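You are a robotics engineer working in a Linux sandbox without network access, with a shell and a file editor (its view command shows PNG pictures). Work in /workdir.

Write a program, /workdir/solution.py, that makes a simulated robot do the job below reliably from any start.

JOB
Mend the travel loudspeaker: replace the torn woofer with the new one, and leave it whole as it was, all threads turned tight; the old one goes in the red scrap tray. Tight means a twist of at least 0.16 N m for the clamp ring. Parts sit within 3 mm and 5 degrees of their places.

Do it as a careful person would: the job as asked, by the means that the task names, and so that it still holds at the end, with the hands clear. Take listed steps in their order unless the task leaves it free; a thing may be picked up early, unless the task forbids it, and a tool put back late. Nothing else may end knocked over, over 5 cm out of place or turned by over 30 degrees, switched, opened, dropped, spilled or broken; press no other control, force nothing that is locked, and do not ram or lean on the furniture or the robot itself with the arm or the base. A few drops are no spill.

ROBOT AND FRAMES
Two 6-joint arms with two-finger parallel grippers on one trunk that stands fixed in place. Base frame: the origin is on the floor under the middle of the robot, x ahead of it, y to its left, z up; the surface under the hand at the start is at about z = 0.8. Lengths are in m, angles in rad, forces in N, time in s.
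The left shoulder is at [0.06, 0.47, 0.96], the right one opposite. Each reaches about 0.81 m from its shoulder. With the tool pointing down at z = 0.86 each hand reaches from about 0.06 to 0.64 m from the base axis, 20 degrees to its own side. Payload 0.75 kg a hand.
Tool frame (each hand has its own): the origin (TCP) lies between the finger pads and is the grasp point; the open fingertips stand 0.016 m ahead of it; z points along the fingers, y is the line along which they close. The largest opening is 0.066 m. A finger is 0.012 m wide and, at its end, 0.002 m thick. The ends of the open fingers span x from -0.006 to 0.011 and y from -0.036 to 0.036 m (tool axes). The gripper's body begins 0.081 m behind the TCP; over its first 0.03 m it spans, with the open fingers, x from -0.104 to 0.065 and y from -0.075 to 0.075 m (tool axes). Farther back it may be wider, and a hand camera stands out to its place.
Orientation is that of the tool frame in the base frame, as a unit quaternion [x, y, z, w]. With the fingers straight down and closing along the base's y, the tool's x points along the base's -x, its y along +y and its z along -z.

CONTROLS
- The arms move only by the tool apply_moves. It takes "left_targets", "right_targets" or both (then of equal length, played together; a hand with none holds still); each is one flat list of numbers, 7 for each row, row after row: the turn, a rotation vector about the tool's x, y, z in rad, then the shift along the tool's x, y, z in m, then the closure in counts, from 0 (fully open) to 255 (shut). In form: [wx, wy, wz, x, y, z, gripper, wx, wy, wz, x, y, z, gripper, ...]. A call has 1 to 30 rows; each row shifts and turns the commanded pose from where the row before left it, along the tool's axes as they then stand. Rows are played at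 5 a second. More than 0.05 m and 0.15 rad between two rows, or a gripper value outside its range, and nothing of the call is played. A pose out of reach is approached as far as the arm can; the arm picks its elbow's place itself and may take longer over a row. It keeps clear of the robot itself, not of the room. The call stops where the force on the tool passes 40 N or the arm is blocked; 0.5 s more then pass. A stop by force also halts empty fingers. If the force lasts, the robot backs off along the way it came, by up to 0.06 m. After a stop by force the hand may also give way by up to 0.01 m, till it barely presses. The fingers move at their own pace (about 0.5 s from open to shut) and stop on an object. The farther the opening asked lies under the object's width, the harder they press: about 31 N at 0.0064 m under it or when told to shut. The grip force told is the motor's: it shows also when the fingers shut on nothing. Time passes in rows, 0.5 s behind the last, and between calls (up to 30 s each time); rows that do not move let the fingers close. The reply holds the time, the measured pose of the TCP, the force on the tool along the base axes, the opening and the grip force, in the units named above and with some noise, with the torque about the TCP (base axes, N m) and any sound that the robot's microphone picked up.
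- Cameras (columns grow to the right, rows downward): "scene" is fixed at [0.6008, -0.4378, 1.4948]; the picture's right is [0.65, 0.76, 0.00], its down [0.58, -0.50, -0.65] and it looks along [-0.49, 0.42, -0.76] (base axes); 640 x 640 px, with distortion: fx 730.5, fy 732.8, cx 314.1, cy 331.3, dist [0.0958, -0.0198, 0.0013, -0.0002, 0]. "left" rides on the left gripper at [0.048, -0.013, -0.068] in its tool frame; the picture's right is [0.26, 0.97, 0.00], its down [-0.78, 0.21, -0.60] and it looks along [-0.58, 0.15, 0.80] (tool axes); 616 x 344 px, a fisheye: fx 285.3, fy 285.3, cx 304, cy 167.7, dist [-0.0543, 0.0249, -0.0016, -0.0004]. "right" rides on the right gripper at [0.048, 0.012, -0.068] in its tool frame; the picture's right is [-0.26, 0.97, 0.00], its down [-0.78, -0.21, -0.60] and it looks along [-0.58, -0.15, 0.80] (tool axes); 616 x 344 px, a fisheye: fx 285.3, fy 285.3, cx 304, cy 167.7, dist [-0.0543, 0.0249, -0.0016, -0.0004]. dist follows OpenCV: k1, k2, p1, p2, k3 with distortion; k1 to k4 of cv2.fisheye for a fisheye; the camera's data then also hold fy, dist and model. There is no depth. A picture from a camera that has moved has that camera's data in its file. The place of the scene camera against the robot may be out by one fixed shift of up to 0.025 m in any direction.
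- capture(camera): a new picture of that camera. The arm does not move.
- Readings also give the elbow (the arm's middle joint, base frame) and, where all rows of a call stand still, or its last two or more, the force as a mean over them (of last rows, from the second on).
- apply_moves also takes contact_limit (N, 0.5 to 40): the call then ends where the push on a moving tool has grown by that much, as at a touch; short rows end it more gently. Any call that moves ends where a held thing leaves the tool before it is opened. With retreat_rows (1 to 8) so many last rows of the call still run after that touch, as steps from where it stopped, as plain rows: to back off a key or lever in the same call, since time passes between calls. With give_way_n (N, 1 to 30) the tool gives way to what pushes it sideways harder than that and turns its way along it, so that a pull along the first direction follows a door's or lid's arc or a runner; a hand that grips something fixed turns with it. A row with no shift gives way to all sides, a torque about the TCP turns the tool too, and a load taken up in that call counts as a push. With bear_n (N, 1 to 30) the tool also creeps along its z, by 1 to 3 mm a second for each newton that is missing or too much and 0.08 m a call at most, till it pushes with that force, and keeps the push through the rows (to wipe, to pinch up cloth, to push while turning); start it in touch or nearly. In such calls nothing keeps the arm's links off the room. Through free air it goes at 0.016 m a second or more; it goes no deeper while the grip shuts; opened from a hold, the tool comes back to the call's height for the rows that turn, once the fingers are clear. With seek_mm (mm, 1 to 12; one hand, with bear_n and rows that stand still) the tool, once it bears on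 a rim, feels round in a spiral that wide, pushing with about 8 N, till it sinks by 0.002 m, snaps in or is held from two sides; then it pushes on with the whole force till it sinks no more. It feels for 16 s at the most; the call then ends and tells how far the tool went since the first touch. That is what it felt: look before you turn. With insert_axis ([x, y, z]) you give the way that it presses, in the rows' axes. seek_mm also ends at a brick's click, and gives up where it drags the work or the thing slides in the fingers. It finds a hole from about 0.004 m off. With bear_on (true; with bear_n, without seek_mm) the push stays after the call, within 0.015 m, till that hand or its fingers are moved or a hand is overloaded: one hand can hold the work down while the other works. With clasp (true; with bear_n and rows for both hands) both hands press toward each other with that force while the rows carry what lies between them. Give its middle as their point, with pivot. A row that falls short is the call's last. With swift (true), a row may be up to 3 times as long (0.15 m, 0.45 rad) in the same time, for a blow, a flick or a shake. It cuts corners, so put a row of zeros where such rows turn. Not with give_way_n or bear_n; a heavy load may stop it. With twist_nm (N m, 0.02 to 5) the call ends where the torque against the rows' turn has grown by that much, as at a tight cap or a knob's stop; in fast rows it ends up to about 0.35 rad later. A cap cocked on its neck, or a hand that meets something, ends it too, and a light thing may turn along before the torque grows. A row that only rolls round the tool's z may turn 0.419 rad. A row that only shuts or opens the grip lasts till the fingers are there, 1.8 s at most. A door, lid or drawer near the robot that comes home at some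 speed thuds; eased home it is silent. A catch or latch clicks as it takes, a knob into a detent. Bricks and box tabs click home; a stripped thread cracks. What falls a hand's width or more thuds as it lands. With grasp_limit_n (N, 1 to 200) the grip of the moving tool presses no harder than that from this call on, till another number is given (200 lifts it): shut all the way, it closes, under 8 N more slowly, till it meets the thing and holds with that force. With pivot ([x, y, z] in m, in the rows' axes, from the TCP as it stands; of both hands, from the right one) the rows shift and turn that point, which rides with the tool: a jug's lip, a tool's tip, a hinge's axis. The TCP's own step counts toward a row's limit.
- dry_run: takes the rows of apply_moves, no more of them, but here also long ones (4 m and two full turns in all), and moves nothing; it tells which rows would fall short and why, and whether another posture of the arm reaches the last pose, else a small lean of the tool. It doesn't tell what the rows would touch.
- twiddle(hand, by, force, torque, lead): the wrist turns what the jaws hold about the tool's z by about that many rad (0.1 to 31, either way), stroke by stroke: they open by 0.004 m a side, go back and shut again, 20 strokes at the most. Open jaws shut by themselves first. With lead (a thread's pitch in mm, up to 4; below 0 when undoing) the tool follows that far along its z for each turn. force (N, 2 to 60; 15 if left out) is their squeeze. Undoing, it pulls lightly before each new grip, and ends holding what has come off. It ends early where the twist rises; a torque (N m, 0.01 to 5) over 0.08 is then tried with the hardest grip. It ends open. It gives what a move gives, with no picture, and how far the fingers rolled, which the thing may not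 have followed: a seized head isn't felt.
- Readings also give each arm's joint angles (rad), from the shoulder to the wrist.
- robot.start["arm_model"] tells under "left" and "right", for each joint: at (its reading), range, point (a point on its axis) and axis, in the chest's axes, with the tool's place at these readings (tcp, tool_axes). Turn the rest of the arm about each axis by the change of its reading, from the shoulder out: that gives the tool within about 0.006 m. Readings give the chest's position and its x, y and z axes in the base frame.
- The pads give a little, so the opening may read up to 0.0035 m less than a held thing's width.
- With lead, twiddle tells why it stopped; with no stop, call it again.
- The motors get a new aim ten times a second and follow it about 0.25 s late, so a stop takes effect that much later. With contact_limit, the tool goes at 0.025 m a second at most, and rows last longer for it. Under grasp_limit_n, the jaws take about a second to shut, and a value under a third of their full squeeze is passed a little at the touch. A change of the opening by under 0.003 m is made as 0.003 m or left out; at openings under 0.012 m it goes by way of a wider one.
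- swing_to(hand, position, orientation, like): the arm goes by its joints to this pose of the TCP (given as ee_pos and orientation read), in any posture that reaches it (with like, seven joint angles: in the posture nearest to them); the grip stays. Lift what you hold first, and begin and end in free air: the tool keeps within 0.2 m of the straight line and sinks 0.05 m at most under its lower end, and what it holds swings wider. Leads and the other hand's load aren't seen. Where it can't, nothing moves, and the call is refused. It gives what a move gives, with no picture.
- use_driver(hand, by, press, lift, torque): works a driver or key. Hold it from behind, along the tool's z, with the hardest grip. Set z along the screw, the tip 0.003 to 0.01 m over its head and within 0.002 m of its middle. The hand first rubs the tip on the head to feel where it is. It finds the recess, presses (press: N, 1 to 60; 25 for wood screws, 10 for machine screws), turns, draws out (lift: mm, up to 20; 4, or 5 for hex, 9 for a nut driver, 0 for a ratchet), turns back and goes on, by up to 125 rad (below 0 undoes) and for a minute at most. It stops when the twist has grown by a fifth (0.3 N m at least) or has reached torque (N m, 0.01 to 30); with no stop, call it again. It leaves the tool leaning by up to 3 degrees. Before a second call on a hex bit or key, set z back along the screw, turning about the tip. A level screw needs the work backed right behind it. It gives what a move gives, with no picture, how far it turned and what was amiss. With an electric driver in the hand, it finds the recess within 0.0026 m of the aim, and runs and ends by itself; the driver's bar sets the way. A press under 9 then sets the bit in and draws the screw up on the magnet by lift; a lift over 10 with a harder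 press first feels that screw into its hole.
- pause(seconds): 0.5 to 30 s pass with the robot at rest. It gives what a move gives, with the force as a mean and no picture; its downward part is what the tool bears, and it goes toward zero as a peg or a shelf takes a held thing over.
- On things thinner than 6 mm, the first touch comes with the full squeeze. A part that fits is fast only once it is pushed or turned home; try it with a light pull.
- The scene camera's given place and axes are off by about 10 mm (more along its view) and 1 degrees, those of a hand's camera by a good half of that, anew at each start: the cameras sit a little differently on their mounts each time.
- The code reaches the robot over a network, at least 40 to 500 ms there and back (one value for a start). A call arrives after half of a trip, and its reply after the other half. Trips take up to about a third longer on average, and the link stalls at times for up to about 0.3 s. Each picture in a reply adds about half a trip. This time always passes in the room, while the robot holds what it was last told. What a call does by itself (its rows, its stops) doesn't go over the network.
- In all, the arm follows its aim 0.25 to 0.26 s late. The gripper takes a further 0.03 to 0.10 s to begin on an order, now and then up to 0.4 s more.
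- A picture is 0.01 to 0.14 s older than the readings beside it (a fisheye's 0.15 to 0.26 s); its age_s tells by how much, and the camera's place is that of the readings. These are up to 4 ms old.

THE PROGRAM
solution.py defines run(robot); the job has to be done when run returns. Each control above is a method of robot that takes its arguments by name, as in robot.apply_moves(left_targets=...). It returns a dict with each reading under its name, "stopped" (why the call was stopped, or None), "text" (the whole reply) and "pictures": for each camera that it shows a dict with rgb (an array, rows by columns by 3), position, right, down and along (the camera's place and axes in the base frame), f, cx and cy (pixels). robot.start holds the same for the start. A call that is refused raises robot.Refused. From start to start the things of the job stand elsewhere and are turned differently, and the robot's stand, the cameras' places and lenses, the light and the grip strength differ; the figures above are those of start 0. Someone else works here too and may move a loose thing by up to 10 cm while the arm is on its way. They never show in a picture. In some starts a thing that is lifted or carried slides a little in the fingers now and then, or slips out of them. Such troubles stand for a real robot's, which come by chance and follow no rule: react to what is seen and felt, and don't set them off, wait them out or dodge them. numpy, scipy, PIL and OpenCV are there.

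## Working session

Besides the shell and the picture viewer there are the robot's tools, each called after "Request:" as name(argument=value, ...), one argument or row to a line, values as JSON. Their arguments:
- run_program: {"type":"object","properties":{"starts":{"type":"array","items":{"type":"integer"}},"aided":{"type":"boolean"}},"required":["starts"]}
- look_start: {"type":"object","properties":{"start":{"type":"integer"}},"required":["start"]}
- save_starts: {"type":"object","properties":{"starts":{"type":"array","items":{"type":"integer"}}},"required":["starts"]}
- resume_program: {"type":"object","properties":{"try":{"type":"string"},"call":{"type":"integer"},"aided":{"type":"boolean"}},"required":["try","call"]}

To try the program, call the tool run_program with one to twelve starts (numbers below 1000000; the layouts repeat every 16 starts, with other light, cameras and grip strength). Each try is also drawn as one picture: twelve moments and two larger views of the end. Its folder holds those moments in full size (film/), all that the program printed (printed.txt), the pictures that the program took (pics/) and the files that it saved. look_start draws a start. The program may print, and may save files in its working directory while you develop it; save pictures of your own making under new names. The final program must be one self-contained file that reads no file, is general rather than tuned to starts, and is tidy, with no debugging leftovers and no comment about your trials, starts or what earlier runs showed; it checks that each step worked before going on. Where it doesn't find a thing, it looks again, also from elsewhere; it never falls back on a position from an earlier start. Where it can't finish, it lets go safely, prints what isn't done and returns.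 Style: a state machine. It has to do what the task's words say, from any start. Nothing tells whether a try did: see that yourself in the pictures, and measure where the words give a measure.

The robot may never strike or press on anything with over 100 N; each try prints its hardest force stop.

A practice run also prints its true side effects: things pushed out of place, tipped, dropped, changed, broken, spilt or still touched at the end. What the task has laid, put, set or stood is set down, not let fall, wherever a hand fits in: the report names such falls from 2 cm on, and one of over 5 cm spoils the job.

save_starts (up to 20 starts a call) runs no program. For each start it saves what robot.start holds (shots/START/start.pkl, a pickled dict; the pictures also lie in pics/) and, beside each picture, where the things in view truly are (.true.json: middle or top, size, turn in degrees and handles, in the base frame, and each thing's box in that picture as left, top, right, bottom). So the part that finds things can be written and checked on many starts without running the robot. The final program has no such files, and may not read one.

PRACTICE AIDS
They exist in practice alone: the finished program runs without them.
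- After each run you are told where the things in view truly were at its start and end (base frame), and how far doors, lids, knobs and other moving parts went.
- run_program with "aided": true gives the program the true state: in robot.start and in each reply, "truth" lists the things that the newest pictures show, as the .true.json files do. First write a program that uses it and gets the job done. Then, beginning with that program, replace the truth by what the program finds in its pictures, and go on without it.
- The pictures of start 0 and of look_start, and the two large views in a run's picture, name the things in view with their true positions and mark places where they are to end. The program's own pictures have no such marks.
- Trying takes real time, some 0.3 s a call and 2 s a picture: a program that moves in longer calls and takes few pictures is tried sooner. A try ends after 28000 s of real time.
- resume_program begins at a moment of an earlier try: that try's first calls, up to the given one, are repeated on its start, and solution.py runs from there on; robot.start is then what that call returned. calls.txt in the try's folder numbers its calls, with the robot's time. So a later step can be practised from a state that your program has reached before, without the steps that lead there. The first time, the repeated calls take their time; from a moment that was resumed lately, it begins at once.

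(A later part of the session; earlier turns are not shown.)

Request:
run_program(
  starts=[160,161,162,163,164,165,166,167,168,169,170,171],
)

```text
start 160: the program ran to its end; ended at 717 s after 421 calls; force stops 0; side effects: none; picture: runs/106_start160/film.png
truly, at the start (base frame, m): travel loudspeaker middle [0.365, -0.234, 0.824], turned -85.0 degrees; new woofer middle [0.265, -0.139, 0.812], turned -158.0 degrees; clamp ring middle [0.362, -0.203, 0.851], turned -85.0 degrees; round grille middle [0.362, -0.203, 0.852], turned -85.0 degrees; torn woofer middle [0.362, -0.203, 0.843], turned -85.0 degrees; red scrap tray top [0.319, 0.005, 0.804], turned -20.0 degrees; screw tray middle [0.55, -0.455, 0.804], turned -90.0 degrees; index card middle [0.54, 0.115, 0.801], turned 0.0 degrees
truly, at the end (base frame, m): travel loudspeaker middle [0.348, -0.211, 0.824], turned -87.0 degrees; new woofer middle [0.347, -0.18, 0.843], turned -154.0 degrees; clamp ring middle [0.347, -0.18, 0.851], turned -44.0 degrees; round grille middle [0.347, -0.18, 0.852], turned -87.0 degrees; torn woofer middle [0.32, 0.007, 0.816], turned -59.0 degrees; red scrap tray top [0.319, 0.005, 0.804], turned -20.0 degrees; screw tray middle [0.55, -0.455, 0.804], turned -90.0 degrees; battery link middle [0.574, -0.489, 0.804], turned -82.0 degrees; right-channel speaker middle [0.652, -0.442, 0.805], turned -90.0 degrees; port board middle [0.682, -0.592, 0.817], turned -90.0 degrees; laptop middle [0.613, -0.75, 0.813], turned -90.0 degrees
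truly, parts that move: glue drying box power key slides from 0 (shut) to 2 (open) mm: -0 at the start, -0 to -0 on the way, -0 at the end
The loudspeaker is mended.

start 161: the program ran to its end; ended at 756 s after 405 calls; force stops 0; side effects: none; picture: runs/106_start161/film.png
truly, at the start (base frame, m): travel loudspeaker middle [0.316, -0.037, 0.824], turned -57.0 degrees; new woofer middle [0.266, -0.24, 0.812], turned 141.0 degrees; clamp ring middle [0.299, -0.011, 0.851], turned -57.0 degrees; round grille middle [0.299, -0.011, 0.852], turned -57.0 degrees; torn woofer middle [0.299, -0.011, 0.843], turned -57.0 degrees; red scrap tray top [0.29, 0.14, 0.804], turned -87.0 degrees; scrap tray middle [0.29, 0.14, 0.812], turned -87.0 degrees; index card middle [0.54, 0.165, 0.801], turned 0.0 degrees; bottom cover middle [0.601, -0.1, 0.802], turned -88.0 degrees; screw tray middle [0.55, -0.405, 0.804], turned -90.0 degrees; battery link middle [0.574, -0.439, 0.804], turned -82.0 degrees; rubber stamp middle [0.645, 0.135, 0.833], turned -90.0 degrees; fault note middle [0.61, 0.02, 0.802], turned -82.0 degrees; right-channel speaker middle [0.652, -0.392, 0.805], turned -90.0 degrees; star driver middle [0.775, -0.345, 0.872], turned -90.0 degrees; five point driver middle [0.775, -0.381, 0.872], turned -90.0 degrees
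truly, at the end (base frame, m): travel loudspeaker middle [0.316, -0.036, 0.824], turned -57.0 degrees; new woofer middle [0.299, -0.01, 0.843], turned 142.0 degrees; clamp ring middle [0.299, -0.01, 0.851], turned -25.0 degrees; round grille middle [0.299, -0.01, 0.852], turned -56.0 degrees; torn woofer middle [0.292, 0.138, 0.816], turned -60.0 degrees; red scrap tray top [0.29, 0.14, 0.804], turned -87.0 degrees; screw tray middle [0.55, -0.405, 0.804], turned -90.0 degrees; battery link middle [0.574, -0.439, 0.804], turned -82.0 degrees; right-channel speaker middle [0.652, -0.392, 0.805], turned -90.0 degrees; laptop middle [0.613, -0.7, 0.813], turned -90.0 degrees; port board middle [0.682, -0.542, 0.817], turned -90.0 degrees; scrap tray middle [0.29, 0.14, 0.812], turned -87.0 degrees; laptop lid middle [0.611, -0.7, 0.802], turned to -0.0 degrees (shut 0.0, open 125.0); index card middle [0.54, 0.165, 0.801], turned 0.0 degrees
truly, parts that move: laptop lid turns from 0 (shut) to 125 (open) degrees: -0 at the start, -0 to -0 on the way, -0 at the end; glue drying box power key slides from 0 (shut) to 2 (open) mm: -0 at the start, -0 to -0 on the way, -0 at the end
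The loudspeaker is mended.

start 162: the program ran to its end; ended at 763 s after 439 calls; force stops 0; side effects: none; picture: runs/106_start162/film.png
truly, at the start (base frame, m): travel loudspeaker middle [0.403, -0.09, 0.824], turned -89.0 degrees; new woofer middle [0.324, -0.034, 0.812], turned -145.0 degrees; clamp ring middle [0.403, -0.059, 0.851], turned -89.0 degrees; round grille middle [0.403, -0.059, 0.852], turned -89.0 degrees; torn woofer middle [0.403, -0.059, 0.843], turned -89.0 degrees; red scrap tray top [0.32, 0.127, 0.804], turned 135.0 degrees; scrap tray middle [0.32, 0.127, 0.812], turned 135.0 degrees; index card middle [0.59, 0.215, 0.801], turned 0.0 degrees
truly, at the end (base frame, m): travel loudspeaker middle [0.4, -0.091, 0.824], turned -87.0 degrees; new woofer middle [0.399, -0.059, 0.843], turned -141.0 degrees; clamp ring middle [0.398, -0.06, 0.851], turned 43.0 degrees; round grille middle [0.398, -0.06, 0.852], turned -148.0 degrees; torn woofer middle [0.321, 0.124, 0.816], turned 30.0 degrees; red scrap tray top [0.32, 0.127, 0.804], turned 135.0 degrees; screw tray middle [0.6, -0.355, 0.804], turned -90.0 degrees; battery link middle [0.624, -0.389, 0.804], turned -82.0 degrees; laptop middle [0.663, -0.65, 0.813], turned -90.0 degrees; scrap tray middle [0.32, 0.127, 0.812], turned 135.0 degrees; index card middle [0.59, 0.215, 0.801], turned 0.0 degrees; laptop lid middle [0.661, -0.65, 0.802], turned to -0.0 degrees (shut 0.0, open 125.0); right-channel speaker middle [0.702, -0.342, 0.805], turned -90.0 degrees; port board middle [0.732, -0.492, 0.817], turned -90.0 degrees
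truly, parts that move: laptop lid turns from 0 (shut) to 125 (open) degrees: -0 at the start, -0 to -0 on the way, -0 at the end; glue drying box power key slides from 0 (shut) to 2 (open) mm: -0 at the start, -0 to -0 on the way, -0 at the end
set the grille on: the grille stands elsewhere than planned for
set the grille on: the grille is not where it was
The loudspeaker is mended.

start 163: the program ran to its end; ended at 756 s after 388 calls; force stops 0; side effects: none; picture: runs/106_start163/film.png
truly, at the start (base frame, m): travel loudspeaker middle [0.392, 0.09, 0.824], turned -43.0 degrees; new woofer middle [0.422, -0.028, 0.812], turned -83.0 degrees; clamp ring middle [0.369, 0.111, 0.851], turned -43.0 degrees; round grille middle [0.369, 0.111, 0.852], turned -43.0 degrees; torn woofer middle [0.369, 0.111, 0.843], turned -43.0 degrees; red scrap tray top [0.34, 0.24, 0.804], turned -87.0 degrees; scrap tray middle [0.34, 0.24, 0.812], turned -87.0 degrees; bottom cover middle [0.651, 0.0, 0.802], turned -88.0 degrees; fault note middle [0.66, 0.12, 0.802], turned -82.0 degrees; screw tray middle [0.6, -0.305, 0.804], turned -90.0 degrees; index card middle [0.59, 0.265, 0.801], turned 0.0 degrees
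truly, at the end (base frame, m): travel loudspeaker middle [0.391, 0.089, 0.824], turned -45.0 degrees; new woofer middle [0.369, 0.111, 0.843], turned 13.0 degrees; clamp ring middle [0.369, 0.111, 0.851], turned 64.0 degrees; round grille middle [0.369, 0.111, 0.852], turned -45.0 degrees; torn woofer middle [0.343, 0.239, 0.816], turned -31.0 degrees; red scrap tray top [0.34, 0.24, 0.804], turned -87.0 degrees; scrap tray middle [0.34, 0.24, 0.812], turned -87.0 degrees; screw tray middle [0.6, -0.305, 0.804], turned -90.0 degrees; battery link middle [0.624, -0.339, 0.804], turned -82.0 degrees; laptop middle [0.663, -0.6, 0.813], turned -90.0 degrees; index card middle [0.59, 0.265, 0.801], turned 0.0 degrees; board screw middle [0.614, -0.278, 0.805], turned -50.0 degrees; board screw middle [0.63, -0.282, 0.805], turned 30.0 degrees; board screw middle [0.614, -0.259, 0.805], turned -90.0 degrees; laptop lid middle [0.661, -0.6, 0.802], turned to -0.0 degrees (shut 0.0, open 125.0); board screw middle [0.63, -0.263, 0.805], turned -10.0 degrees
truly, parts that move: laptop lid turns from 0 (shut) to 125 (open) degrees: -0 at the start, -0 to -0 on the way, -0 at the end; glue drying box power key slides from 0 (shut) to 2 (open) mm: -0 at the start, -0 to -0 on the way, -0 at the end
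The loudspeaker is mended.

start 164: the program ran to its end; ended at 736 s after 476 calls; force stops 0; side effects: none; picture: runs/106_start164/film.png
truly, at the start (base frame, m): travel loudspeaker middle [0.527, 0.093, 0.824], turned -115.0 degrees; new woofer middle [0.39, -0.08, 0.812], turned -119.0 degrees; clamp ring middle [0.54, 0.121, 0.851], turned -115.0 degrees; round grille middle [0.54, 0.121, 0.852], turned -115.0 degrees; torn woofer middle [0.54, 0.121, 0.843], turned -115.0 degrees; red scrap tray top [0.44, 0.24, 0.804], turned -87.0 degrees; scrap tray middle [0.44, 0.24, 0.812], turned -87.0 degrees
truly, at the end (base frame, m): travel loudspeaker middle [0.526, 0.092, 0.824], turned -115.0 degrees; new woofer middle [0.54, 0.12, 0.843], turned -91.0 degrees; clamp ring middle [0.54, 0.12, 0.851], turned -45.0 degrees; round grille middle [0.54, 0.12, 0.852], turned -115.0 degrees; torn woofer middle [0.442, 0.237, 0.816], turned -93.0 degrees; red scrap tray top [0.441, 0.24, 0.804], turned -87.0 degrees; scrap tray middle [0.441, 0.24, 0.812], turned -87.0 degrees
truly, parts that move: glue drying box power key slides from 0 (shut) to 2 (open) mm: -0 at the start, -0 to -0 on the way, -0 at the end
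The loudspeaker is mended.

start 165: the program ran to its end; ended at 624 s after 400 calls; force stops 0; side effects: none; picture: runs/106_start165/film.png
truly, at the start (base frame, m): travel loudspeaker middle [0.327, -0.013, 0.824], turned -65.0 degrees; new woofer middle [0.236, -0.193, 0.812], turned -7.0 degrees; clamp ring middle [0.314, 0.015, 0.851], turned -65.0 degrees; round grille middle [0.314, 0.015, 0.852], turned -65.0 degrees; torn woofer middle [0.314, 0.015, 0.843], turned -65.0 degrees; red scrap tray top [0.29, 0.19, 0.804], turned -87.0 degrees; scrap tray middle [0.29, 0.19, 0.812], turned -87.0 degrees; index card middle [0.54, 0.215, 0.801], turned 0.0 degrees; fault note middle [0.61, 0.07, 0.802], turned -82.0 degrees; rubber stamp middle [0.645, 0.185, 0.833], turned -90.0 degrees; bottom cover middle [0.601, -0.05, 0.802], turned -88.0 degrees
truly, at the end (base frame, m): travel loudspeaker middle [0.326, -0.012, 0.824], turned -65.0 degrees; new woofer middle [0.313, 0.016, 0.843], turned -20.0 degrees; clamp ring middle [0.312, 0.016, 0.851], turned -88.0 degrees; round grille middle [0.312, 0.016, 0.852], turned -64.0 degrees; torn woofer middle [0.293, 0.187, 0.816], turned -60.0 degrees; red scrap tray top [0.29, 0.19, 0.804], turned -87.0 degrees; screw tray middle [0.55, -0.355, 0.804], turned -90.0 degrees; battery link middle [0.574, -0.389, 0.804], turned -82.0 degrees; scrap tray middle [0.29, 0.19, 0.812], turned -87.0 degrees; laptop middle [0.613, -0.65, 0.813], turned -90.0 degrees; laptop lid middle [0.611, -0.65, 0.802], turned to -0.0 degrees (shut 0.0, open 125.0); right-channel speaker middle [0.652, -0.342, 0.805], turned -90.0 degrees; index card middle [0.54, 0.215, 0.801], turned 0.0 degrees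; port board middle [0.682, -0.492, 0.817], turned -90.0 degrees; left-channel speaker middle [0.634, -0.703, 0.825], turned -59.0 degrees
truly, parts that move: laptop lid turns from 0 (shut) to 125 (open) degrees: -0 at the start, -0 to -0 on the way, -0 at the end; glue drying box power key slides from 0 (shut) to 2 (open) mm: -0 at the start, -0 to -0 on the way, -0 at the end
The loudspeaker is mended.

start 166: the program ran to its end; ended at 901 s after 492 calls; force stops 0; side effects: none; picture: runs/106_start166/film.png
truly, at the start (base frame, m): travel loudspeaker middle [0.36, -0.161, 0.824], turned -75.0 degrees; new woofer middle [0.262, -0.065, 0.812], turned 167.0 degrees; clamp ring middle [0.352, -0.132, 0.851], turned -75.0 degrees; round grille middle [0.352, -0.132, 0.852], turned -75.0 degrees; torn woofer middle [0.352, -0.132, 0.843], turned -75.0 degrees; red scrap tray top [0.326, 0.034, 0.804], turned 96.0 degrees; scrap tray middle [0.326, 0.034, 0.812], turned 96.0 degrees; screw tray middle [0.55, -0.355, 0.804], turned -90.0 degrees; battery link middle [0.574, -0.389, 0.804], turned -82.0 degrees; index card middle [0.54, 0.215, 0.801], turned 0.0 degrees; bottom cover middle [0.601, -0.05, 0.802], turned -88.0 degrees; fault note middle [0.61, 0.07, 0.802], turned -82.0 degrees; right-channel speaker middle [0.652, -0.342, 0.805], turned -90.0 degrees
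truly, at the end (base frame, m): travel loudspeaker middle [0.361, -0.161, 0.824], turned -75.0 degrees; new woofer middle [0.353, -0.131, 0.843], turned -23.0 degrees; clamp ring middle [0.353, -0.131, 0.851], turned 32.0 degrees; round grille middle [0.353, -0.131, 0.852], turned -75.0 degrees; torn woofer middle [0.327, 0.035, 0.816], turned -60.0 degrees; red scrap tray top [0.326, 0.035, 0.804], turned 96.0 degrees; screw tray middle [0.55, -0.355, 0.804], turned -90.0 degrees; battery link middle [0.574, -0.389, 0.804], turned -82.0 degrees; laptop middle [0.613, -0.65, 0.813], turned -90.0 degrees; laptop lid middle [0.611, -0.65, 0.802], turned to -0.0 degrees (shut 0.0, open 125.0); index card middle [0.54, 0.215, 0.801], turned 0.0 degrees; port board middle [0.682, -0.492, 0.817], turned -90.0 degrees; right-channel speaker middle [0.652, -0.342, 0.805], turned -90.0 degrees; left-channel speaker middle [0.634, -0.703, 0.825], turned -59.0 degrees
truly, parts that move: laptop lid turns from 0 (shut) to 125 (open) degrees: -0 at the start, -0 to -0 on the way, -0 at the end; glue drying box power key slides from 0 (shut) to 2 (open) mm: -0 at the start, -0 to -0 on the way, -0 at the end
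pull the grille off: the left arm was stopped in row 9 (left hand): the held thing left the tool
put the new woofer in: the right arm was stopped in row 8 (right hand): the held thing left the tool
The loudspeaker is mended.

start 167: the program ran to its end; ended at 615 s after 390 calls; force stops 0; side effects: none; picture: runs/106_start167/film.png
truly, at the start (base frame, m): travel loudspeaker middle [0.281, -0.079, 0.824], turned -51.0 degrees; new woofer middle [0.247, -0.197, 0.812], turned 12.0 degrees; clamp ring middle [0.261, -0.055, 0.851], turned -51.0 degrees; round grille middle [0.261, -0.055, 0.852], turned -51.0 degrees; torn woofer middle [0.262, -0.055, 0.843], turned -51.0 degrees; red scrap tray top [0.29, 0.14, 0.804], turned -87.0 degrees; scrap tray middle [0.29, 0.14, 0.812], turned -87.0 degrees; index card middle [0.54, 0.165, 0.801], turned 0.0 degrees; screw tray middle [0.55, -0.405, 0.804], turned -90.0 degrees; fault note middle [0.61, 0.02, 0.802], turned -82.0 degrees; battery link middle [0.574, -0.439, 0.804], turned -82.0 degrees; rubber stamp middle [0.645, 0.135, 0.833], turned -90.0 degrees; right-channel speaker middle [0.652, -0.392, 0.805], turned -90.0 degrees; bottom cover middle [0.601, -0.1, 0.802], turned -88.0 degrees; ink pad middle [0.7, 0.195, 0.805], turned -90.0 degrees; star driver middle [0.775, -0.345, 0.872], turned -90.0 degrees
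truly, at the end (base frame, m): travel loudspeaker middle [0.28, -0.08, 0.824], turned -57.0 degrees; new woofer middle [0.264, -0.054, 0.843], turned 8.0 degrees; clamp ring middle [0.263, -0.055, 0.851], turned -29.0 degrees; round grille middle [0.263, -0.055, 0.852], turned -56.0 degrees; torn woofer middle [0.291, 0.137, 0.816], turned -119.0 degrees; red scrap tray top [0.29, 0.14, 0.804], turned -87.0 degrees; screw tray middle [0.55, -0.405, 0.804], turned -90.0 degrees; battery link middle [0.574, -0.439, 0.804], turned -82.0 degrees; right-channel speaker middle [0.652, -0.392, 0.805], turned -90.0 degrees; laptop middle [0.613, -0.7, 0.813], turned -90.0 degrees; port board middle [0.682, -0.542, 0.817], turned -90.0 degrees; scrap tray middle [0.29, 0.14, 0.812], turned -87.0 degrees; laptop lid middle [0.611, -0.7, 0.802], turned to -0.0 degrees (shut 0.0, open 125.0); index card middle [0.54, 0.165, 0.801], turned 0.0 degrees
truly, parts that move: laptop lid turns from 0 (shut) to 125 (open) degrees: -0 at the start, -0 to -0 on the way, -0 at the end; glue drying box power key slides from 0 (shut) to 2 (open) mm: -0 at the start, -0 to -0 on the way, -0 at the end
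The loudspeaker is mended.

start 168: the program ran to its end; ended at 716 s after 395 calls; force stops 0; side effects: none; picture: runs/106_start168/film.png
truly, at the start (base frame, m): travel loudspeaker middle [0.359, -0.045, 0.824], turned -19.0 degrees; new woofer middle [0.354, -0.183, 0.812], turned 61.0 degrees; clamp ring middle [0.33, -0.035, 0.851], turned -19.0 degrees; round grille middle [0.33, -0.035, 0.852], turned -19.0 degrees; torn woofer middle [0.33, -0.035, 0.843], turned -19.0 degrees; red scrap tray top [0.29, 0.19, 0.804], turned -87.0 degrees; scrap tray middle [0.29, 0.19, 0.812], turned -87.0 degrees; index card middle [0.54, 0.215, 0.801], turned 0.0 degrees; fault note middle [0.61, 0.07, 0.802], turned -82.0 degrees; bottom cover middle [0.601, -0.05, 0.802], turned -88.0 degrees; rubber stamp middle [0.645, 0.185, 0.833], turned -90.0 degrees; screw tray middle [0.55, -0.355, 0.804], turned -90.0 degrees; right-channel speaker middle [0.652, -0.342, 0.805], turned -90.0 degrees; ink pad middle [0.7, 0.245, 0.805], turned -90.0 degrees
truly, at the end (base frame, m): travel loudspeaker middle [0.358, -0.044, 0.824], turned -19.0 degrees; new woofer middle [0.329, -0.034, 0.843], turned 72.0 degrees; clamp ring middle [0.329, -0.034, 0.851], turned 80.0 degrees; round grille middle [0.329, -0.034, 0.852], turned -19.0 degrees; torn woofer middle [0.293, 0.189, 0.816], turned -120.0 degrees; red scrap tray top [0.29, 0.19, 0.804], turned -87.0 degrees; screw tray middle [0.55, -0.355, 0.804], turned -90.0 degrees; scrap tray middle [0.29, 0.19, 0.812], turned -87.0 degrees; laptop middle [0.613, -0.65, 0.813], turned -90.0 degrees; right-channel speaker middle [0.652, -0.342, 0.805], turned -90.0 degrees; laptop lid middle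 [0.611, -0.65, 0.802], turned to -0.0 degrees (shut 0.0, open 125.0); index card middle [0.54, 0.215, 0.801], turned 0.0 degrees; port board middle [0.682, -0.492, 0.817], turned -90.0 degrees; left-channel speaker middle [0.634, -0.703, 0.825], turned -59.0 degrees
truly, parts that move: laptop lid turns from 0 (shut) to 125 (open) degrees: -0 at the start, -0 to -0 on the way, -0 at the end; glue drying box power key slides from 0 (shut) to 2 (open) mm: -0 at the start, -0 to -0 on the way, -0 at the end
The loudspeaker is mended.

start 169: the program ran to its end; ended at 808 s after 444 calls; force stops 0; side effects: none; picture: runs/106_start169/film.png
truly, at the start (base frame, m): travel loudspeaker middle [0.503, 0.066, 0.824], turned -94.0 degrees; new woofer middle [0.41, -0.142, 0.812], turned 23.0 degrees; clamp ring middle [0.505, 0.097, 0.851], turned -94.0 degrees; round grille middle [0.505, 0.097, 0.852], turned -94.0 degrees; torn woofer middle [0.505, 0.097, 0.843], turned -94.0 degrees; red scrap tray top [0.39, 0.19, 0.804], turned -87.0 degrees; scrap tray middle [0.39, 0.19, 0.812], turned -87.0 degrees
truly, at the end (base frame, m): travel loudspeaker middle [0.489, 0.08, 0.824], turned -92.0 degrees; new woofer middle [0.491, 0.111, 0.843], turned 7.0 degrees; clamp ring middle [0.49, 0.111, 0.851], turned -60.0 degrees; round grille middle [0.49, 0.111, 0.852], turned -91.0 degrees; torn woofer middle [0.392, 0.187, 0.816], turned -64.0 degrees; red scrap tray top [0.391, 0.189, 0.804], turned -87.0 degrees; scrap tray middle [0.391, 0.189, 0.812], turned -87.0 degrees; screw tray middle [0.65, -0.355, 0.804], turned -90.0 degrees; battery link middle [0.674, -0.389, 0.804], turned -82.0 degrees; laptop middle [0.713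, -0.65, 0.813], turned -90.0 degrees
truly, parts that move: glue drying box power key slides from 0 (shut) to 2 (open) mm: -0 at the start, -0 to -0 on the way, -0 at the end
The loudspeaker is mended.

start 170: the program ran to its end; ended at 652 s after 385 calls; force stops 0; side effects: none; picture: runs/106_start170/film.png
truly, at the start (base frame, m): travel loudspeaker middle [0.297, -0.164, 0.824], turned -97.0 degrees; new woofer middle [0.456, -0.228, 0.812], turned 34.0 degrees; clamp ring middle [0.3, -0.133, 0.851], turned -97.0 degrees; round grille middle [0.3, -0.133, 0.852], turned -97.0 degrees; torn woofer middle [0.3, -0.133, 0.843], turned -97.0 degrees; red scrap tray top [0.427, -0.083, 0.804], turned 130.0 degrees; scrap tray middle [0.427, -0.083, 0.812], turned 130.0 degrees; index card middle [0.59, 0.065, 0.801], turned 0.0 degrees; screw tray middle [0.6, -0.505, 0.804], turned -90.0 degrees; bottom cover middle [0.651, -0.2, 0.802], turned -88.0 degrees
truly, at the end (base frame, m): travel loudspeaker middle [0.297, -0.164, 0.824], turned -97.0 degrees; new woofer middle [0.302, -0.133, 0.843], turned 57.0 degrees; clamp ring middle [0.301, -0.133, 0.851], turned -128.0 degrees; round grille middle [0.301, -0.133, 0.852], turned -93.0 degrees; torn woofer middle [0.428, -0.081, 0.816], turned -89.0 degrees; red scrap tray top [0.428, -0.082, 0.804], turned 130.0 degrees; screw tray middle [0.6, -0.505, 0.804], turned -90.0 degrees; battery link middle [0.624, -0.539, 0.804], turned -82.0 degrees; right-channel speaker middle [0.702, -0.492, 0.805], turned -90.0 degrees
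truly, parts that move: glue drying box power key slides from 0 (shut) to 2 (open) mm: -0 at the start, -0 to -0 on the way, -0 at the end
The loudspeaker is mended.

start 171: the program ran to its end; ended at 703 s after 389 calls; force stops 0; side effects: none; picture: runs/106_start171/film.png
truly, at the start (base frame, m): travel loudspeaker middle [0.324, 0.084, 0.824], turned -91.0 degrees; new woofer middle [0.441, 0.09, 0.812], turned 147.0 degrees; clamp ring middle [0.324, 0.115, 0.851], turned -91.0 degrees; round grille middle [0.324, 0.115, 0.852], turned -91.0 degrees; torn woofer middle [0.324, 0.115, 0.843], turned -91.0 degrees; red scrap tray top [0.34, 0.24, 0.804], turned -87.0 degrees; scrap tray middle [0.34, 0.24, 0.812], turned -87.0 degrees; bottom cover middle [0.651, 0.0, 0.802], turned -88.0 degrees; fault note middle [0.66, 0.12, 0.802], turned -82.0 degrees; index card middle [0.59, 0.265, 0.801], turned 0.0 degrees; screw tray middle [0.6, -0.305, 0.804], turned -90.0 degrees
truly, at the end (base frame, m): travel loudspeaker middle [0.323, 0.085, 0.824], turned -92.0 degrees; new woofer middle [0.324, 0.116, 0.843], turned 172.0 degrees; clamp ring middle [0.324, 0.116, 0.851], turned -36.0 degrees; round grille middle [0.324, 0.116, 0.852], turned -91.0 degrees; torn woofer middle [0.342, 0.239, 0.816], turned -60.0 degrees; red scrap tray top [0.34, 0.24, 0.804], turned -87.0 degrees; scrap tray middle [0.34, 0.24, 0.812], turned -87.0 degrees; screw tray middle [0.6, -0.305, 0.804], turned -90.0 degrees; laptop middle [0.663, -0.6, 0.813], turned -90.0 degrees; battery link middle [0.624, -0.339, 0.804], turned -82.0 degrees; index card middle [0.59, 0.265, 0.801], turned 0.0 degrees; board screw middle [0.614, -0.278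, 0.805], turned -50.0 degrees; board screw middle [0.63, -0.282, 0.805], turned 30.0 degrees; laptop lid middle [0.661, -0.6, 0.802], turned to -0.0 degrees (shut 0.0, open 125.0); left-channel speaker middle [0.684, -0.653, 0.825], turned -59.0 degrees
truly, parts that move: laptop lid turns from 0 (shut) to 125 (open) degrees: -0 at the start, -0 to -0 on the way, -0 at the end; glue drying box power key slides from 0 (shut) to 2 (open) mm: -0 at the start, -0 to -0 on the way, -0 at the end
The loudspeaker is mended.
```

```bash
cd /workdir; head -c 1200 runs/105_start149/calls.txt; echo; cat dev/src/70_repair.py | sed -n 1,330p
```

```text
1 0.8 s swing_to
2 1.6 s swing_to
3 1.6 s capture
4 6.4 s apply_moves
5 10.8 s apply_moves
6 10.9 s capture
7 14.6 s apply_moves
8 14.7 s capture
9 18.4 s apply_moves
10 18.4 s capture
11 23.5 s apply_moves
12 28.7 s apply_moves
13 28.7 s capture
14 34.0 s apply_moves
15 34.1 s capture
16 38.7 s apply_moves
17 38.7 s capture
18 45.6 s apply_moves
19 50.6 s apply_moves
20 50.7 s capture
21 55.1 s apply_moves
22 55.2 s capture
23 60.1 s apply_moves
24 60.1 s capture
25 61.6 s capture
26 66.8 s apply_moves
27 66.9 s capture
28 68.6 s apply_moves
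29 69.3 s swing_to
30 71.9 s apply_moves
31 72.8 s apply_moves
32 74.6 s apply_moves
33 75.6 s apply_moves
34 81.2 s apply_moves
35 81.2 s capture
36 82.7 s apply_moves
37 82.7 s capture
38 83.8 s swing_to
39 86.1 s apply_moves
40 87.1 s apply_moves
41 88.9 s apply_moves
42 89.9 s apply_moves
43 94.2 s apply_moves
44 98.6 s apply_moves
45 103.0 s apply_moves
46 105.2 s apply_moves
47 107.8 s apply_moves
48 113.0 s apply_moves
49 114.2 s apply_moves
50 114.3 s capture
51 119.0 s apply_moves
52 119.1 s capture
53 120.4 s swing_to
54 122.7 s apply_moves
55 123.7 s apply_moves
56 125.6 s apply_moves
57 126.6 s apply_moves
58 127.6 s apply_moves
59


# ---------------------------------------------------------------- planning

UPRIGHT_REACH = 0.568       # from the shoulder, with the fingers straight down
LEANING_REACH = 0.71
NEAREST_WORK = 0.25         # clear of the robot's trunk and of the bench's edge
LABEL_SPOTS = [np.array([x, 0.004, CASE_TOP]) for x in (0.043, 0.053)]


def plan_move(cell, part, source, targets):
    """The easiest stance for taking the part from which it can be brought to one of the targets, or None."""
    plans = []
    for hand in cell.hands:
        for lean in LEANS if upright(source) else FULL_LEANS:
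            for take in hand.grasps(part, source, [lean])[:8]:
                give = hand.placing(part, held_frame(take.tool, source), targets, take.q)
                if give:
                    take.cost += give.cost
                    plans.append(take)
    return easiest(plans)


def can_be_righted(cell, part, frame):
    """Whether a hand has room to take the part, lying like that, with a full lean toward its top."""
    grasps = (grasp for hand in cell.hands for grasp in hand.grasps(part, frame, FULL_LEANS[-2:]) if grasp.room > 0.012)
    return upright(frame) or any(-grasp.tool[:3, 2] @ frame[:3, 2] > np.cos(tilt_of(frame) - 0.7) for grasp in grasps)


def plan_drag(cell, part):
    """A stance round a fallen part, and a shift straight over the bench that brings it into the open; or None."""
    frame, solids = cell.frames[part], cell.solids([part])
    start, shares = middle_of(part, frame) * [1, 1, 0] + Z * TABLE, np.linspace(0, 1, 5)[1:, None]
    pinches = by_ease(pinch for hand in cell.hands for pinch in hand.pinches(part, frame))[:10]
    shifts = [spot - start for spot in cell.free_spots(part, [pinch.hand for pinch in pinches[:1]])
              if 0.02 < apart(start, spot) < 0.09]
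    for shift in sorted(shifts, key=lambda shift: not can_be_righted(cell, part, shifted(frame, shift))):
        if min(solid.distance(start + shares * shift).min() for solid in solids) > part.radius - 0.004:
            for pinch in pinches:
                if all(pinch.hand.stance(shifted(pinch.tool, way), solids, 2 * part.radius) for way in shares * shift):
                    return pinch, shift
    return None


def scrap_poses(tray, source):
    """Poses of the torn woofer on the tray's floor: upright, or tilted as it is at the source."""
    floor = apply(tray, Z * (TRAY_FLOOR - TRAY.height))
    return resting(TORN, floor) + ([] if upright(source) else resting(TORN, floor, tilt_of(source)))


def plan_pull(cell):
    """Stances for one hand round the grille and the other on the label, and the spot on the label."""
    plans = []
    for puller in cell.hands:
        grips = puller.grasps(GRILLE, cell.seat(GRILLE), FULL_LEANS)
        for spot in LABEL_SPOTS:
            holds = puller.other.presses(apply(cell.case, spot), FULL_LEANS, cell.solids([SPEAKER]))
            for grip in grips if holds else ():
                gaps = ball_gap(grip.balls, np.array([hold.balls for hold in holds]))
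                costs = [0.5 * hold.cost for hold in holds] + 60 * np.maximum(0.022 - gaps, 0) + 20 * spot[0]
                if gaps[costs.argmin()] > 0.012:
                    plans.append((grip.cost + costs.min(), grip, holds[costs.argmin()], spot))
    return min(plans, key=lambda plan: plan[0])[1:] if plans else None


def overreach(cell, places):
    """By how much the arms would fall short of their work, were the case's axis at each of these places."""
    short = np.min([hand.stretch(places) for hand in cell.hands], axis=0) - UPRIGHT_REACH
    short = np.maximum(short, NEAREST_WORK - places[..., 0])
    if cell.untouched(GRILLE):
        label = places + cell.case[:3, :3] @ LABEL_SPOTS[0]
        both = [np.maximum(hand.stretch(places), hand.other.stretch(label)) for hand in cell.hands]
        short = np.maximum(short, np.min(both, axis=0) - LEANING_REACH)
    return short


def plan_slide(cell, spare):
    """The least shift of the case over bare bench that brings it within reach."""
    shifts = grid(span(0.1, MAP_STEP), span(0.1, MAP_STEP), [0.0])
    shifts = shifts[overreach(cell, cell.case[:3, 3] + shifts) < -spare]
    rim = apply(cell.case, rounded_rim(*CASE_ENDS, CASE_HALF_WIDTH, CASE_CORNER)[0][::4])
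    room = np.min([solid.distance(rim + shifts[:, None]) for solid in cell.solids([SPEAKER, NECK])], axis=(0, 2))
    return shifts[(np.linalg.norm(shifts, axis=1) + 5 * np.maximum(0.015 - room, 0)).argmin()]


# ---------------------------------------------------------------- the job

CASE_PRESS = 22.0           # N, with which one hand holds the case down while the other pulls the grille
ROCKING = np.r_[[0 * Z], np.repeat(circle(8) * 0.8, 2, axis=0), [0 * Z]]    # N m; a straight pull jams the grille
STROKE = 2.8                # the wrist rolls this far to either side in a stroke
RING_THREAD = 6.6 * np.pi   # the ring is free after this much of a turn
RING_TWIST = 0.18           # N m, beyond the friction of the wrist
RELEASE_HEIGHT = 0.009
SWEEP = grid([0.3, 0.5], [-0.3, -0.1, 0.1, 0.3], [TABLE])


@dataclass
class Play:
    """How far a thing may be from its place: below, above and aside (m), and its tilt and turn (degrees)."""
    below: float
    above: float
    aside: float
    tilt: float
    turn: float = 360

    def allows(self, miss):
        return (-self.below < miss[2, 3] < self.above and np.hypot(*miss[:2, 3]) < self.aside
                and tilt_of(miss) < np.radians(self.tilt) and abs(yaw_of(miss)) < np.radians(self.turn))


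SEATED = {GRILLE: Play(0.002, 0.012, 0.003, 8), RING: Play(0.002, THREAD_LENGTH + 0.002, 0.002, 5),
          TORN: Play(0.006, 0.006, 0.005, 12), NEW: Play(0.004, 0.004, 0.003, 7)}
ON_NECK = Play(0.006, 0.012, 0.006, 12)
RING_TIGHT = Play(0.002, 0.003, 0.002, 5)
GRILLE_SNAPPED = Play(0.0015, 0.001, 0.002, 3)
GRILLE_HOME = Play(0.0015, 0.0006, 0.002, 3)
STILL = Play(0.01, 0.01, 0.003, 5, 2)
AT_HOME = Play(0.01, 0.01, 0.03, 5, 22)
PATIENCE = 16               # for one state; a pass counts as 1, a failure as 3


class State(Enum):
    SEARCH = "find a thing"
    CALIBRATE = "calibrate the arms"
    PUT_DOWN = "set down what a hand holds"
    STAND_UP = "stand a fallen part on the bench"
    SLIDE = "slide the speaker within reach"
    PULL_GRILLE = "pull the grille off"
    UNSCREW = "unscrew the clamp ring"
    SCRAP = "put the torn woofer in the scrap tray"
    INSERT = "put the new woofer in"
    SEAT_RING = "set the clamp ring on its thread"
    TIGHTEN = "turn the clamp ring tight"
    FIT_GRILLE = "set the grille on"
    PRESS_GRILLE = "press the grille home"
    SLIDE_BACK = "slide the speaker back"
    CHECK = "check the work"


class Repair:
    """The state machine. Each state does one step and checks it; the next state follows from where the things are."""

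    def __init__(self, robot):
        self.robot = robot
        self.cell = Cell(robot)
        self.hands = self.cell.hands
        self.seated = set()         # the parts that were seen to sit right in the case
        self.fastened = set()       # those of them that were then turned tight or pressed home
        self.checked = False
        self.failed = None          # the state that failed last
        self.home = None            # where the case stood at first
        self.stood = None           # where it stood while the ring was last known to be tight
        self.spare = 0.0            # how far inside the arms' reach the case has to stand
        self.threaded = RING_THREAD
        self.ring_press = 10.0      # N; keeps the case from turning with the ring

    def due(self):
        """The states that are still to be gone through, in their order."""
        cell, where = self.cell, self.cell.where
        self.seated = seated = {part for part in self.seated if where[part] is Place.CASE}
        self.fastened = fastened = self.fastened & seated
        found = where[SPEAKER] is not Place.UNKNOWN
        rules = [(State.PUT_DOWN, any(hand.part for hand in self.hands)),
                 (State.SEARCH, not found),
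                 (State.CALIBRATE, self.home is None),
                 (State.SEARCH, Place.UNKNOWN in where.values()),
                 (State.STAND_UP, any(map(cell.astray, (GRILLE, RING, NEW)))),
                 (State.SLIDE, found and GRILLE not in fastened and overreach(cell, cell.case[:3, 3]) > 0.008 - self.spare),
                 (State.PULL_GRILLE, where[GRILLE] is Place.CASE and not (RING in fastened and GRILLE in seated)),
                 (State.UNSCREW, where[RING] is Place.CASE and not {NEW, RING} <= seated),
                 (State.SCRAP, where[TORN] is not Place.TRAY),
                 (State.INSERT, NEW not in seated),
                 (State.SEAT_RING, RING not in seated),
                 (State.TIGHTEN, RING not in fastened),
                 (State.FIT_GRILLE, GRILLE not in seated),
                 (State.PRESS_GRILLE, GRILLE not in fastened),
                 (State.SLIDE_BACK, self.home is not None and not AT_HOME.allows(inverse(self.home) @ cell.case)),
                 (State.CHECK, not self.checked)]
        return list(dict.fromkeys(state for state, is_due in rules if is_due))

    def run(self):
        effort = Counter()
        for hand in self.hands:
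            hand.relax()
        while (due := self.due()) and effort[due[0]] < PATIENCE:
            effort[due[0]] += 1 if self.step(due[0]) else 3
        if due:
            self.give_up()
            print("Not done: " + "; ".join(state.value for state in due) + ".")
        else:
            print("The loudspeaker is mended.")

    def step(self, state):
        if self.attempt(getattr(self, state.name.lower()), state.value):
            return True
        for hand in self.hands:
            hand.shunned.append(hand.q)
        self.recover()
        if state is self.failed:    # twice running, so the speaker may stand elsewhere than is thought
            self.cell.where[SPEAKER] = Place.UNKNOWN
        self.failed = state
        return False

    @staticmethod
    def attempt(action, purpose="draw back"):
        """Whether the action works. A refused call, or a picture that no sense can be made of, fails it like any trouble."""
        try:
            action()
            return True
        except Exception as trouble:
            print(f"{purpose}: {trouble}")
            return False

    def recover(self):
        """Bring both hands clear, keeping only what they carry."""
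        for hand in self.hands:
            self.attempt(hand.draw_back)
        if self.hands[0].gap_to_other([self.hands[0].q]) < 0.05:
            self.attempt(min(self.hands, key=lambda hand: hand.opening + bool(hand.part)).park)
        for hand in self.hands:
            if not hand.part:
                self.attempt(lambda: hand.set_opening(WIDEST))
        self.cell.case_may_have_moved(0.01)

    def give_up(self):
        for hand in self.hands:
            if hand.part:
                self.attempt(hand.put_down_here)
        for hand in self.hands:
            self.attempt(hand.park)

    def nearest(self, point):
        return min(self.hands, key=lambda hand: hand.stretch(point))

    # ------------------------------------------------ finding things

    def search_views(self, part):
        last = self.cell.frame_of(part)
        if last is None:
            yield self.cell.scene()
        elif self.nearest(last[:3, 3]).go_to_view(last[:3, 3], 0.24):
            yield self.nearest(last[:3, 3]).look()
        for hand in self.hands:
            hand.park()
        yield self.cell.scene()
        for point in SWEEP:
            if self.nearest(point).go_to_view(point, 0.28):
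                yield self.nearest(point).look()

    def search(self):
        cell = self.cell
        part = next(part for part, place in cell.where.items() if place is Place.UNKNOWN)
        for view in self.search_views(part):
            if part in cell.handled:
                for clue in cell.clues(view, part):
                    frame = self.nearest(clue[:3, 3]).inspect(part, clue)
                    if frame is not None and not cell.is_label(part, frame):
                        self.judge(part, inverse(cell.seat(part)) @ frame)
                        return
            elif seen := find_case(view, cell.case_outline()) if part is SPEAKER else cell.spot(view, part):
                cell.note(part, seen.frame)
                return
        if part is NEW:
            cell.handled.add(NEW)       # it may have fallen over
        raise Trouble(f"the {part.name} is nowhere to be seen")

    def judge(self, part, miss):
        """Keep in mind where the part is, given its pose against its seat.
        A ring or grille that is askew on the neck may have caught there, so it has to come off the way it did at first."""
        right = SEATED[part].allows(miss)
        self.seated = self.seated | {part} if right else self.seated - {part}
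        if right or (part in (RING, GRILLE) and ON_NECK.allows(miss)):
            self.cell.where[part] = Place.CASE
        else:
            self.cell.note(part, self.cell.seat(part) @ miss)

    def calibrate(self):
        """Each hand finds its camera's place from its fingers, and its reading errors from views of the case."""
        cell = self.cell
        for hand in self.hands:
            pictures, postures = [self.robot.start["pictures"][hand.name]], []
            for distance in (0.22, 0.19, 0.17, 0.2, 0.24, 0.18):
                if not hand.go_to_view(apply(cell.case, CASE_MIDDLE + Z * CASE_TOP), distance, postures):
                    break
                postures.append(hand.q.copy())
                pictures.append(hand.picture())
                mount = find_mount(pictures, hand.stated_mount, hand.opening)
                if mount is not None:
                    hand.mount = mount
                    view = View(pictures[-1], hand.tool() @ hand.mount)
                    if cell.sight_case(hand, view, 0.02 if hand.sightings else 0.045) is None:
                        cell.lose(SPEAKER)
                    cell.map_bench(view)
                    cell.notice(view)
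                if hand.sightings >= 3:
                    break
        if not all(hand.sightings for hand in self.hands):
            raise Trouble("a hand has not seen both its fingers and the case")
        self.home = cell.case

    # ------------------------------------------------ moving things

    def put_down(self):
        for hand in self.hands:
            if hand.part:
                hand.other.park()
                hand.put_down([hand])

    def stand_up(self):
        """A part that can't be righted as it lies takes more passes: it is first laid on its edge, or on open bench."""
        cell = self.cell
        part = next(filter(cell.astray, (GRILLE, RING, NEW)))
        source = cell.frames[part]
        for tilt in (0.0, ON_EDGE, tilt_of(source)):
            for spot in islice(cell.free_spots(part, [self.nearest(source[:3, 3])]), 8):
                if stance := plan_move(cell, part, source, resting(part, spot, tilt)):
                    stance.hand.pick(part, stance)
                    stance.hand.put_down([stance.hand], lambda poses: [each for each in poses if can_be_righted(cell, part, each)])
                    cell.where[part] = Place.UNKNOWN
                    return
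        self.drag_clear(part)

    def drag_clear(self, part):
        """Draw a part that lies too near something out into the open, in a light grip."""
        plan = plan_drag(self.cell, part)
        if plan is None:
            raise Trouble(f"no hand can take the {part.name} as it lies")
        stance, shift = plan
        hand = stance.hand
        hand.other.park()
```

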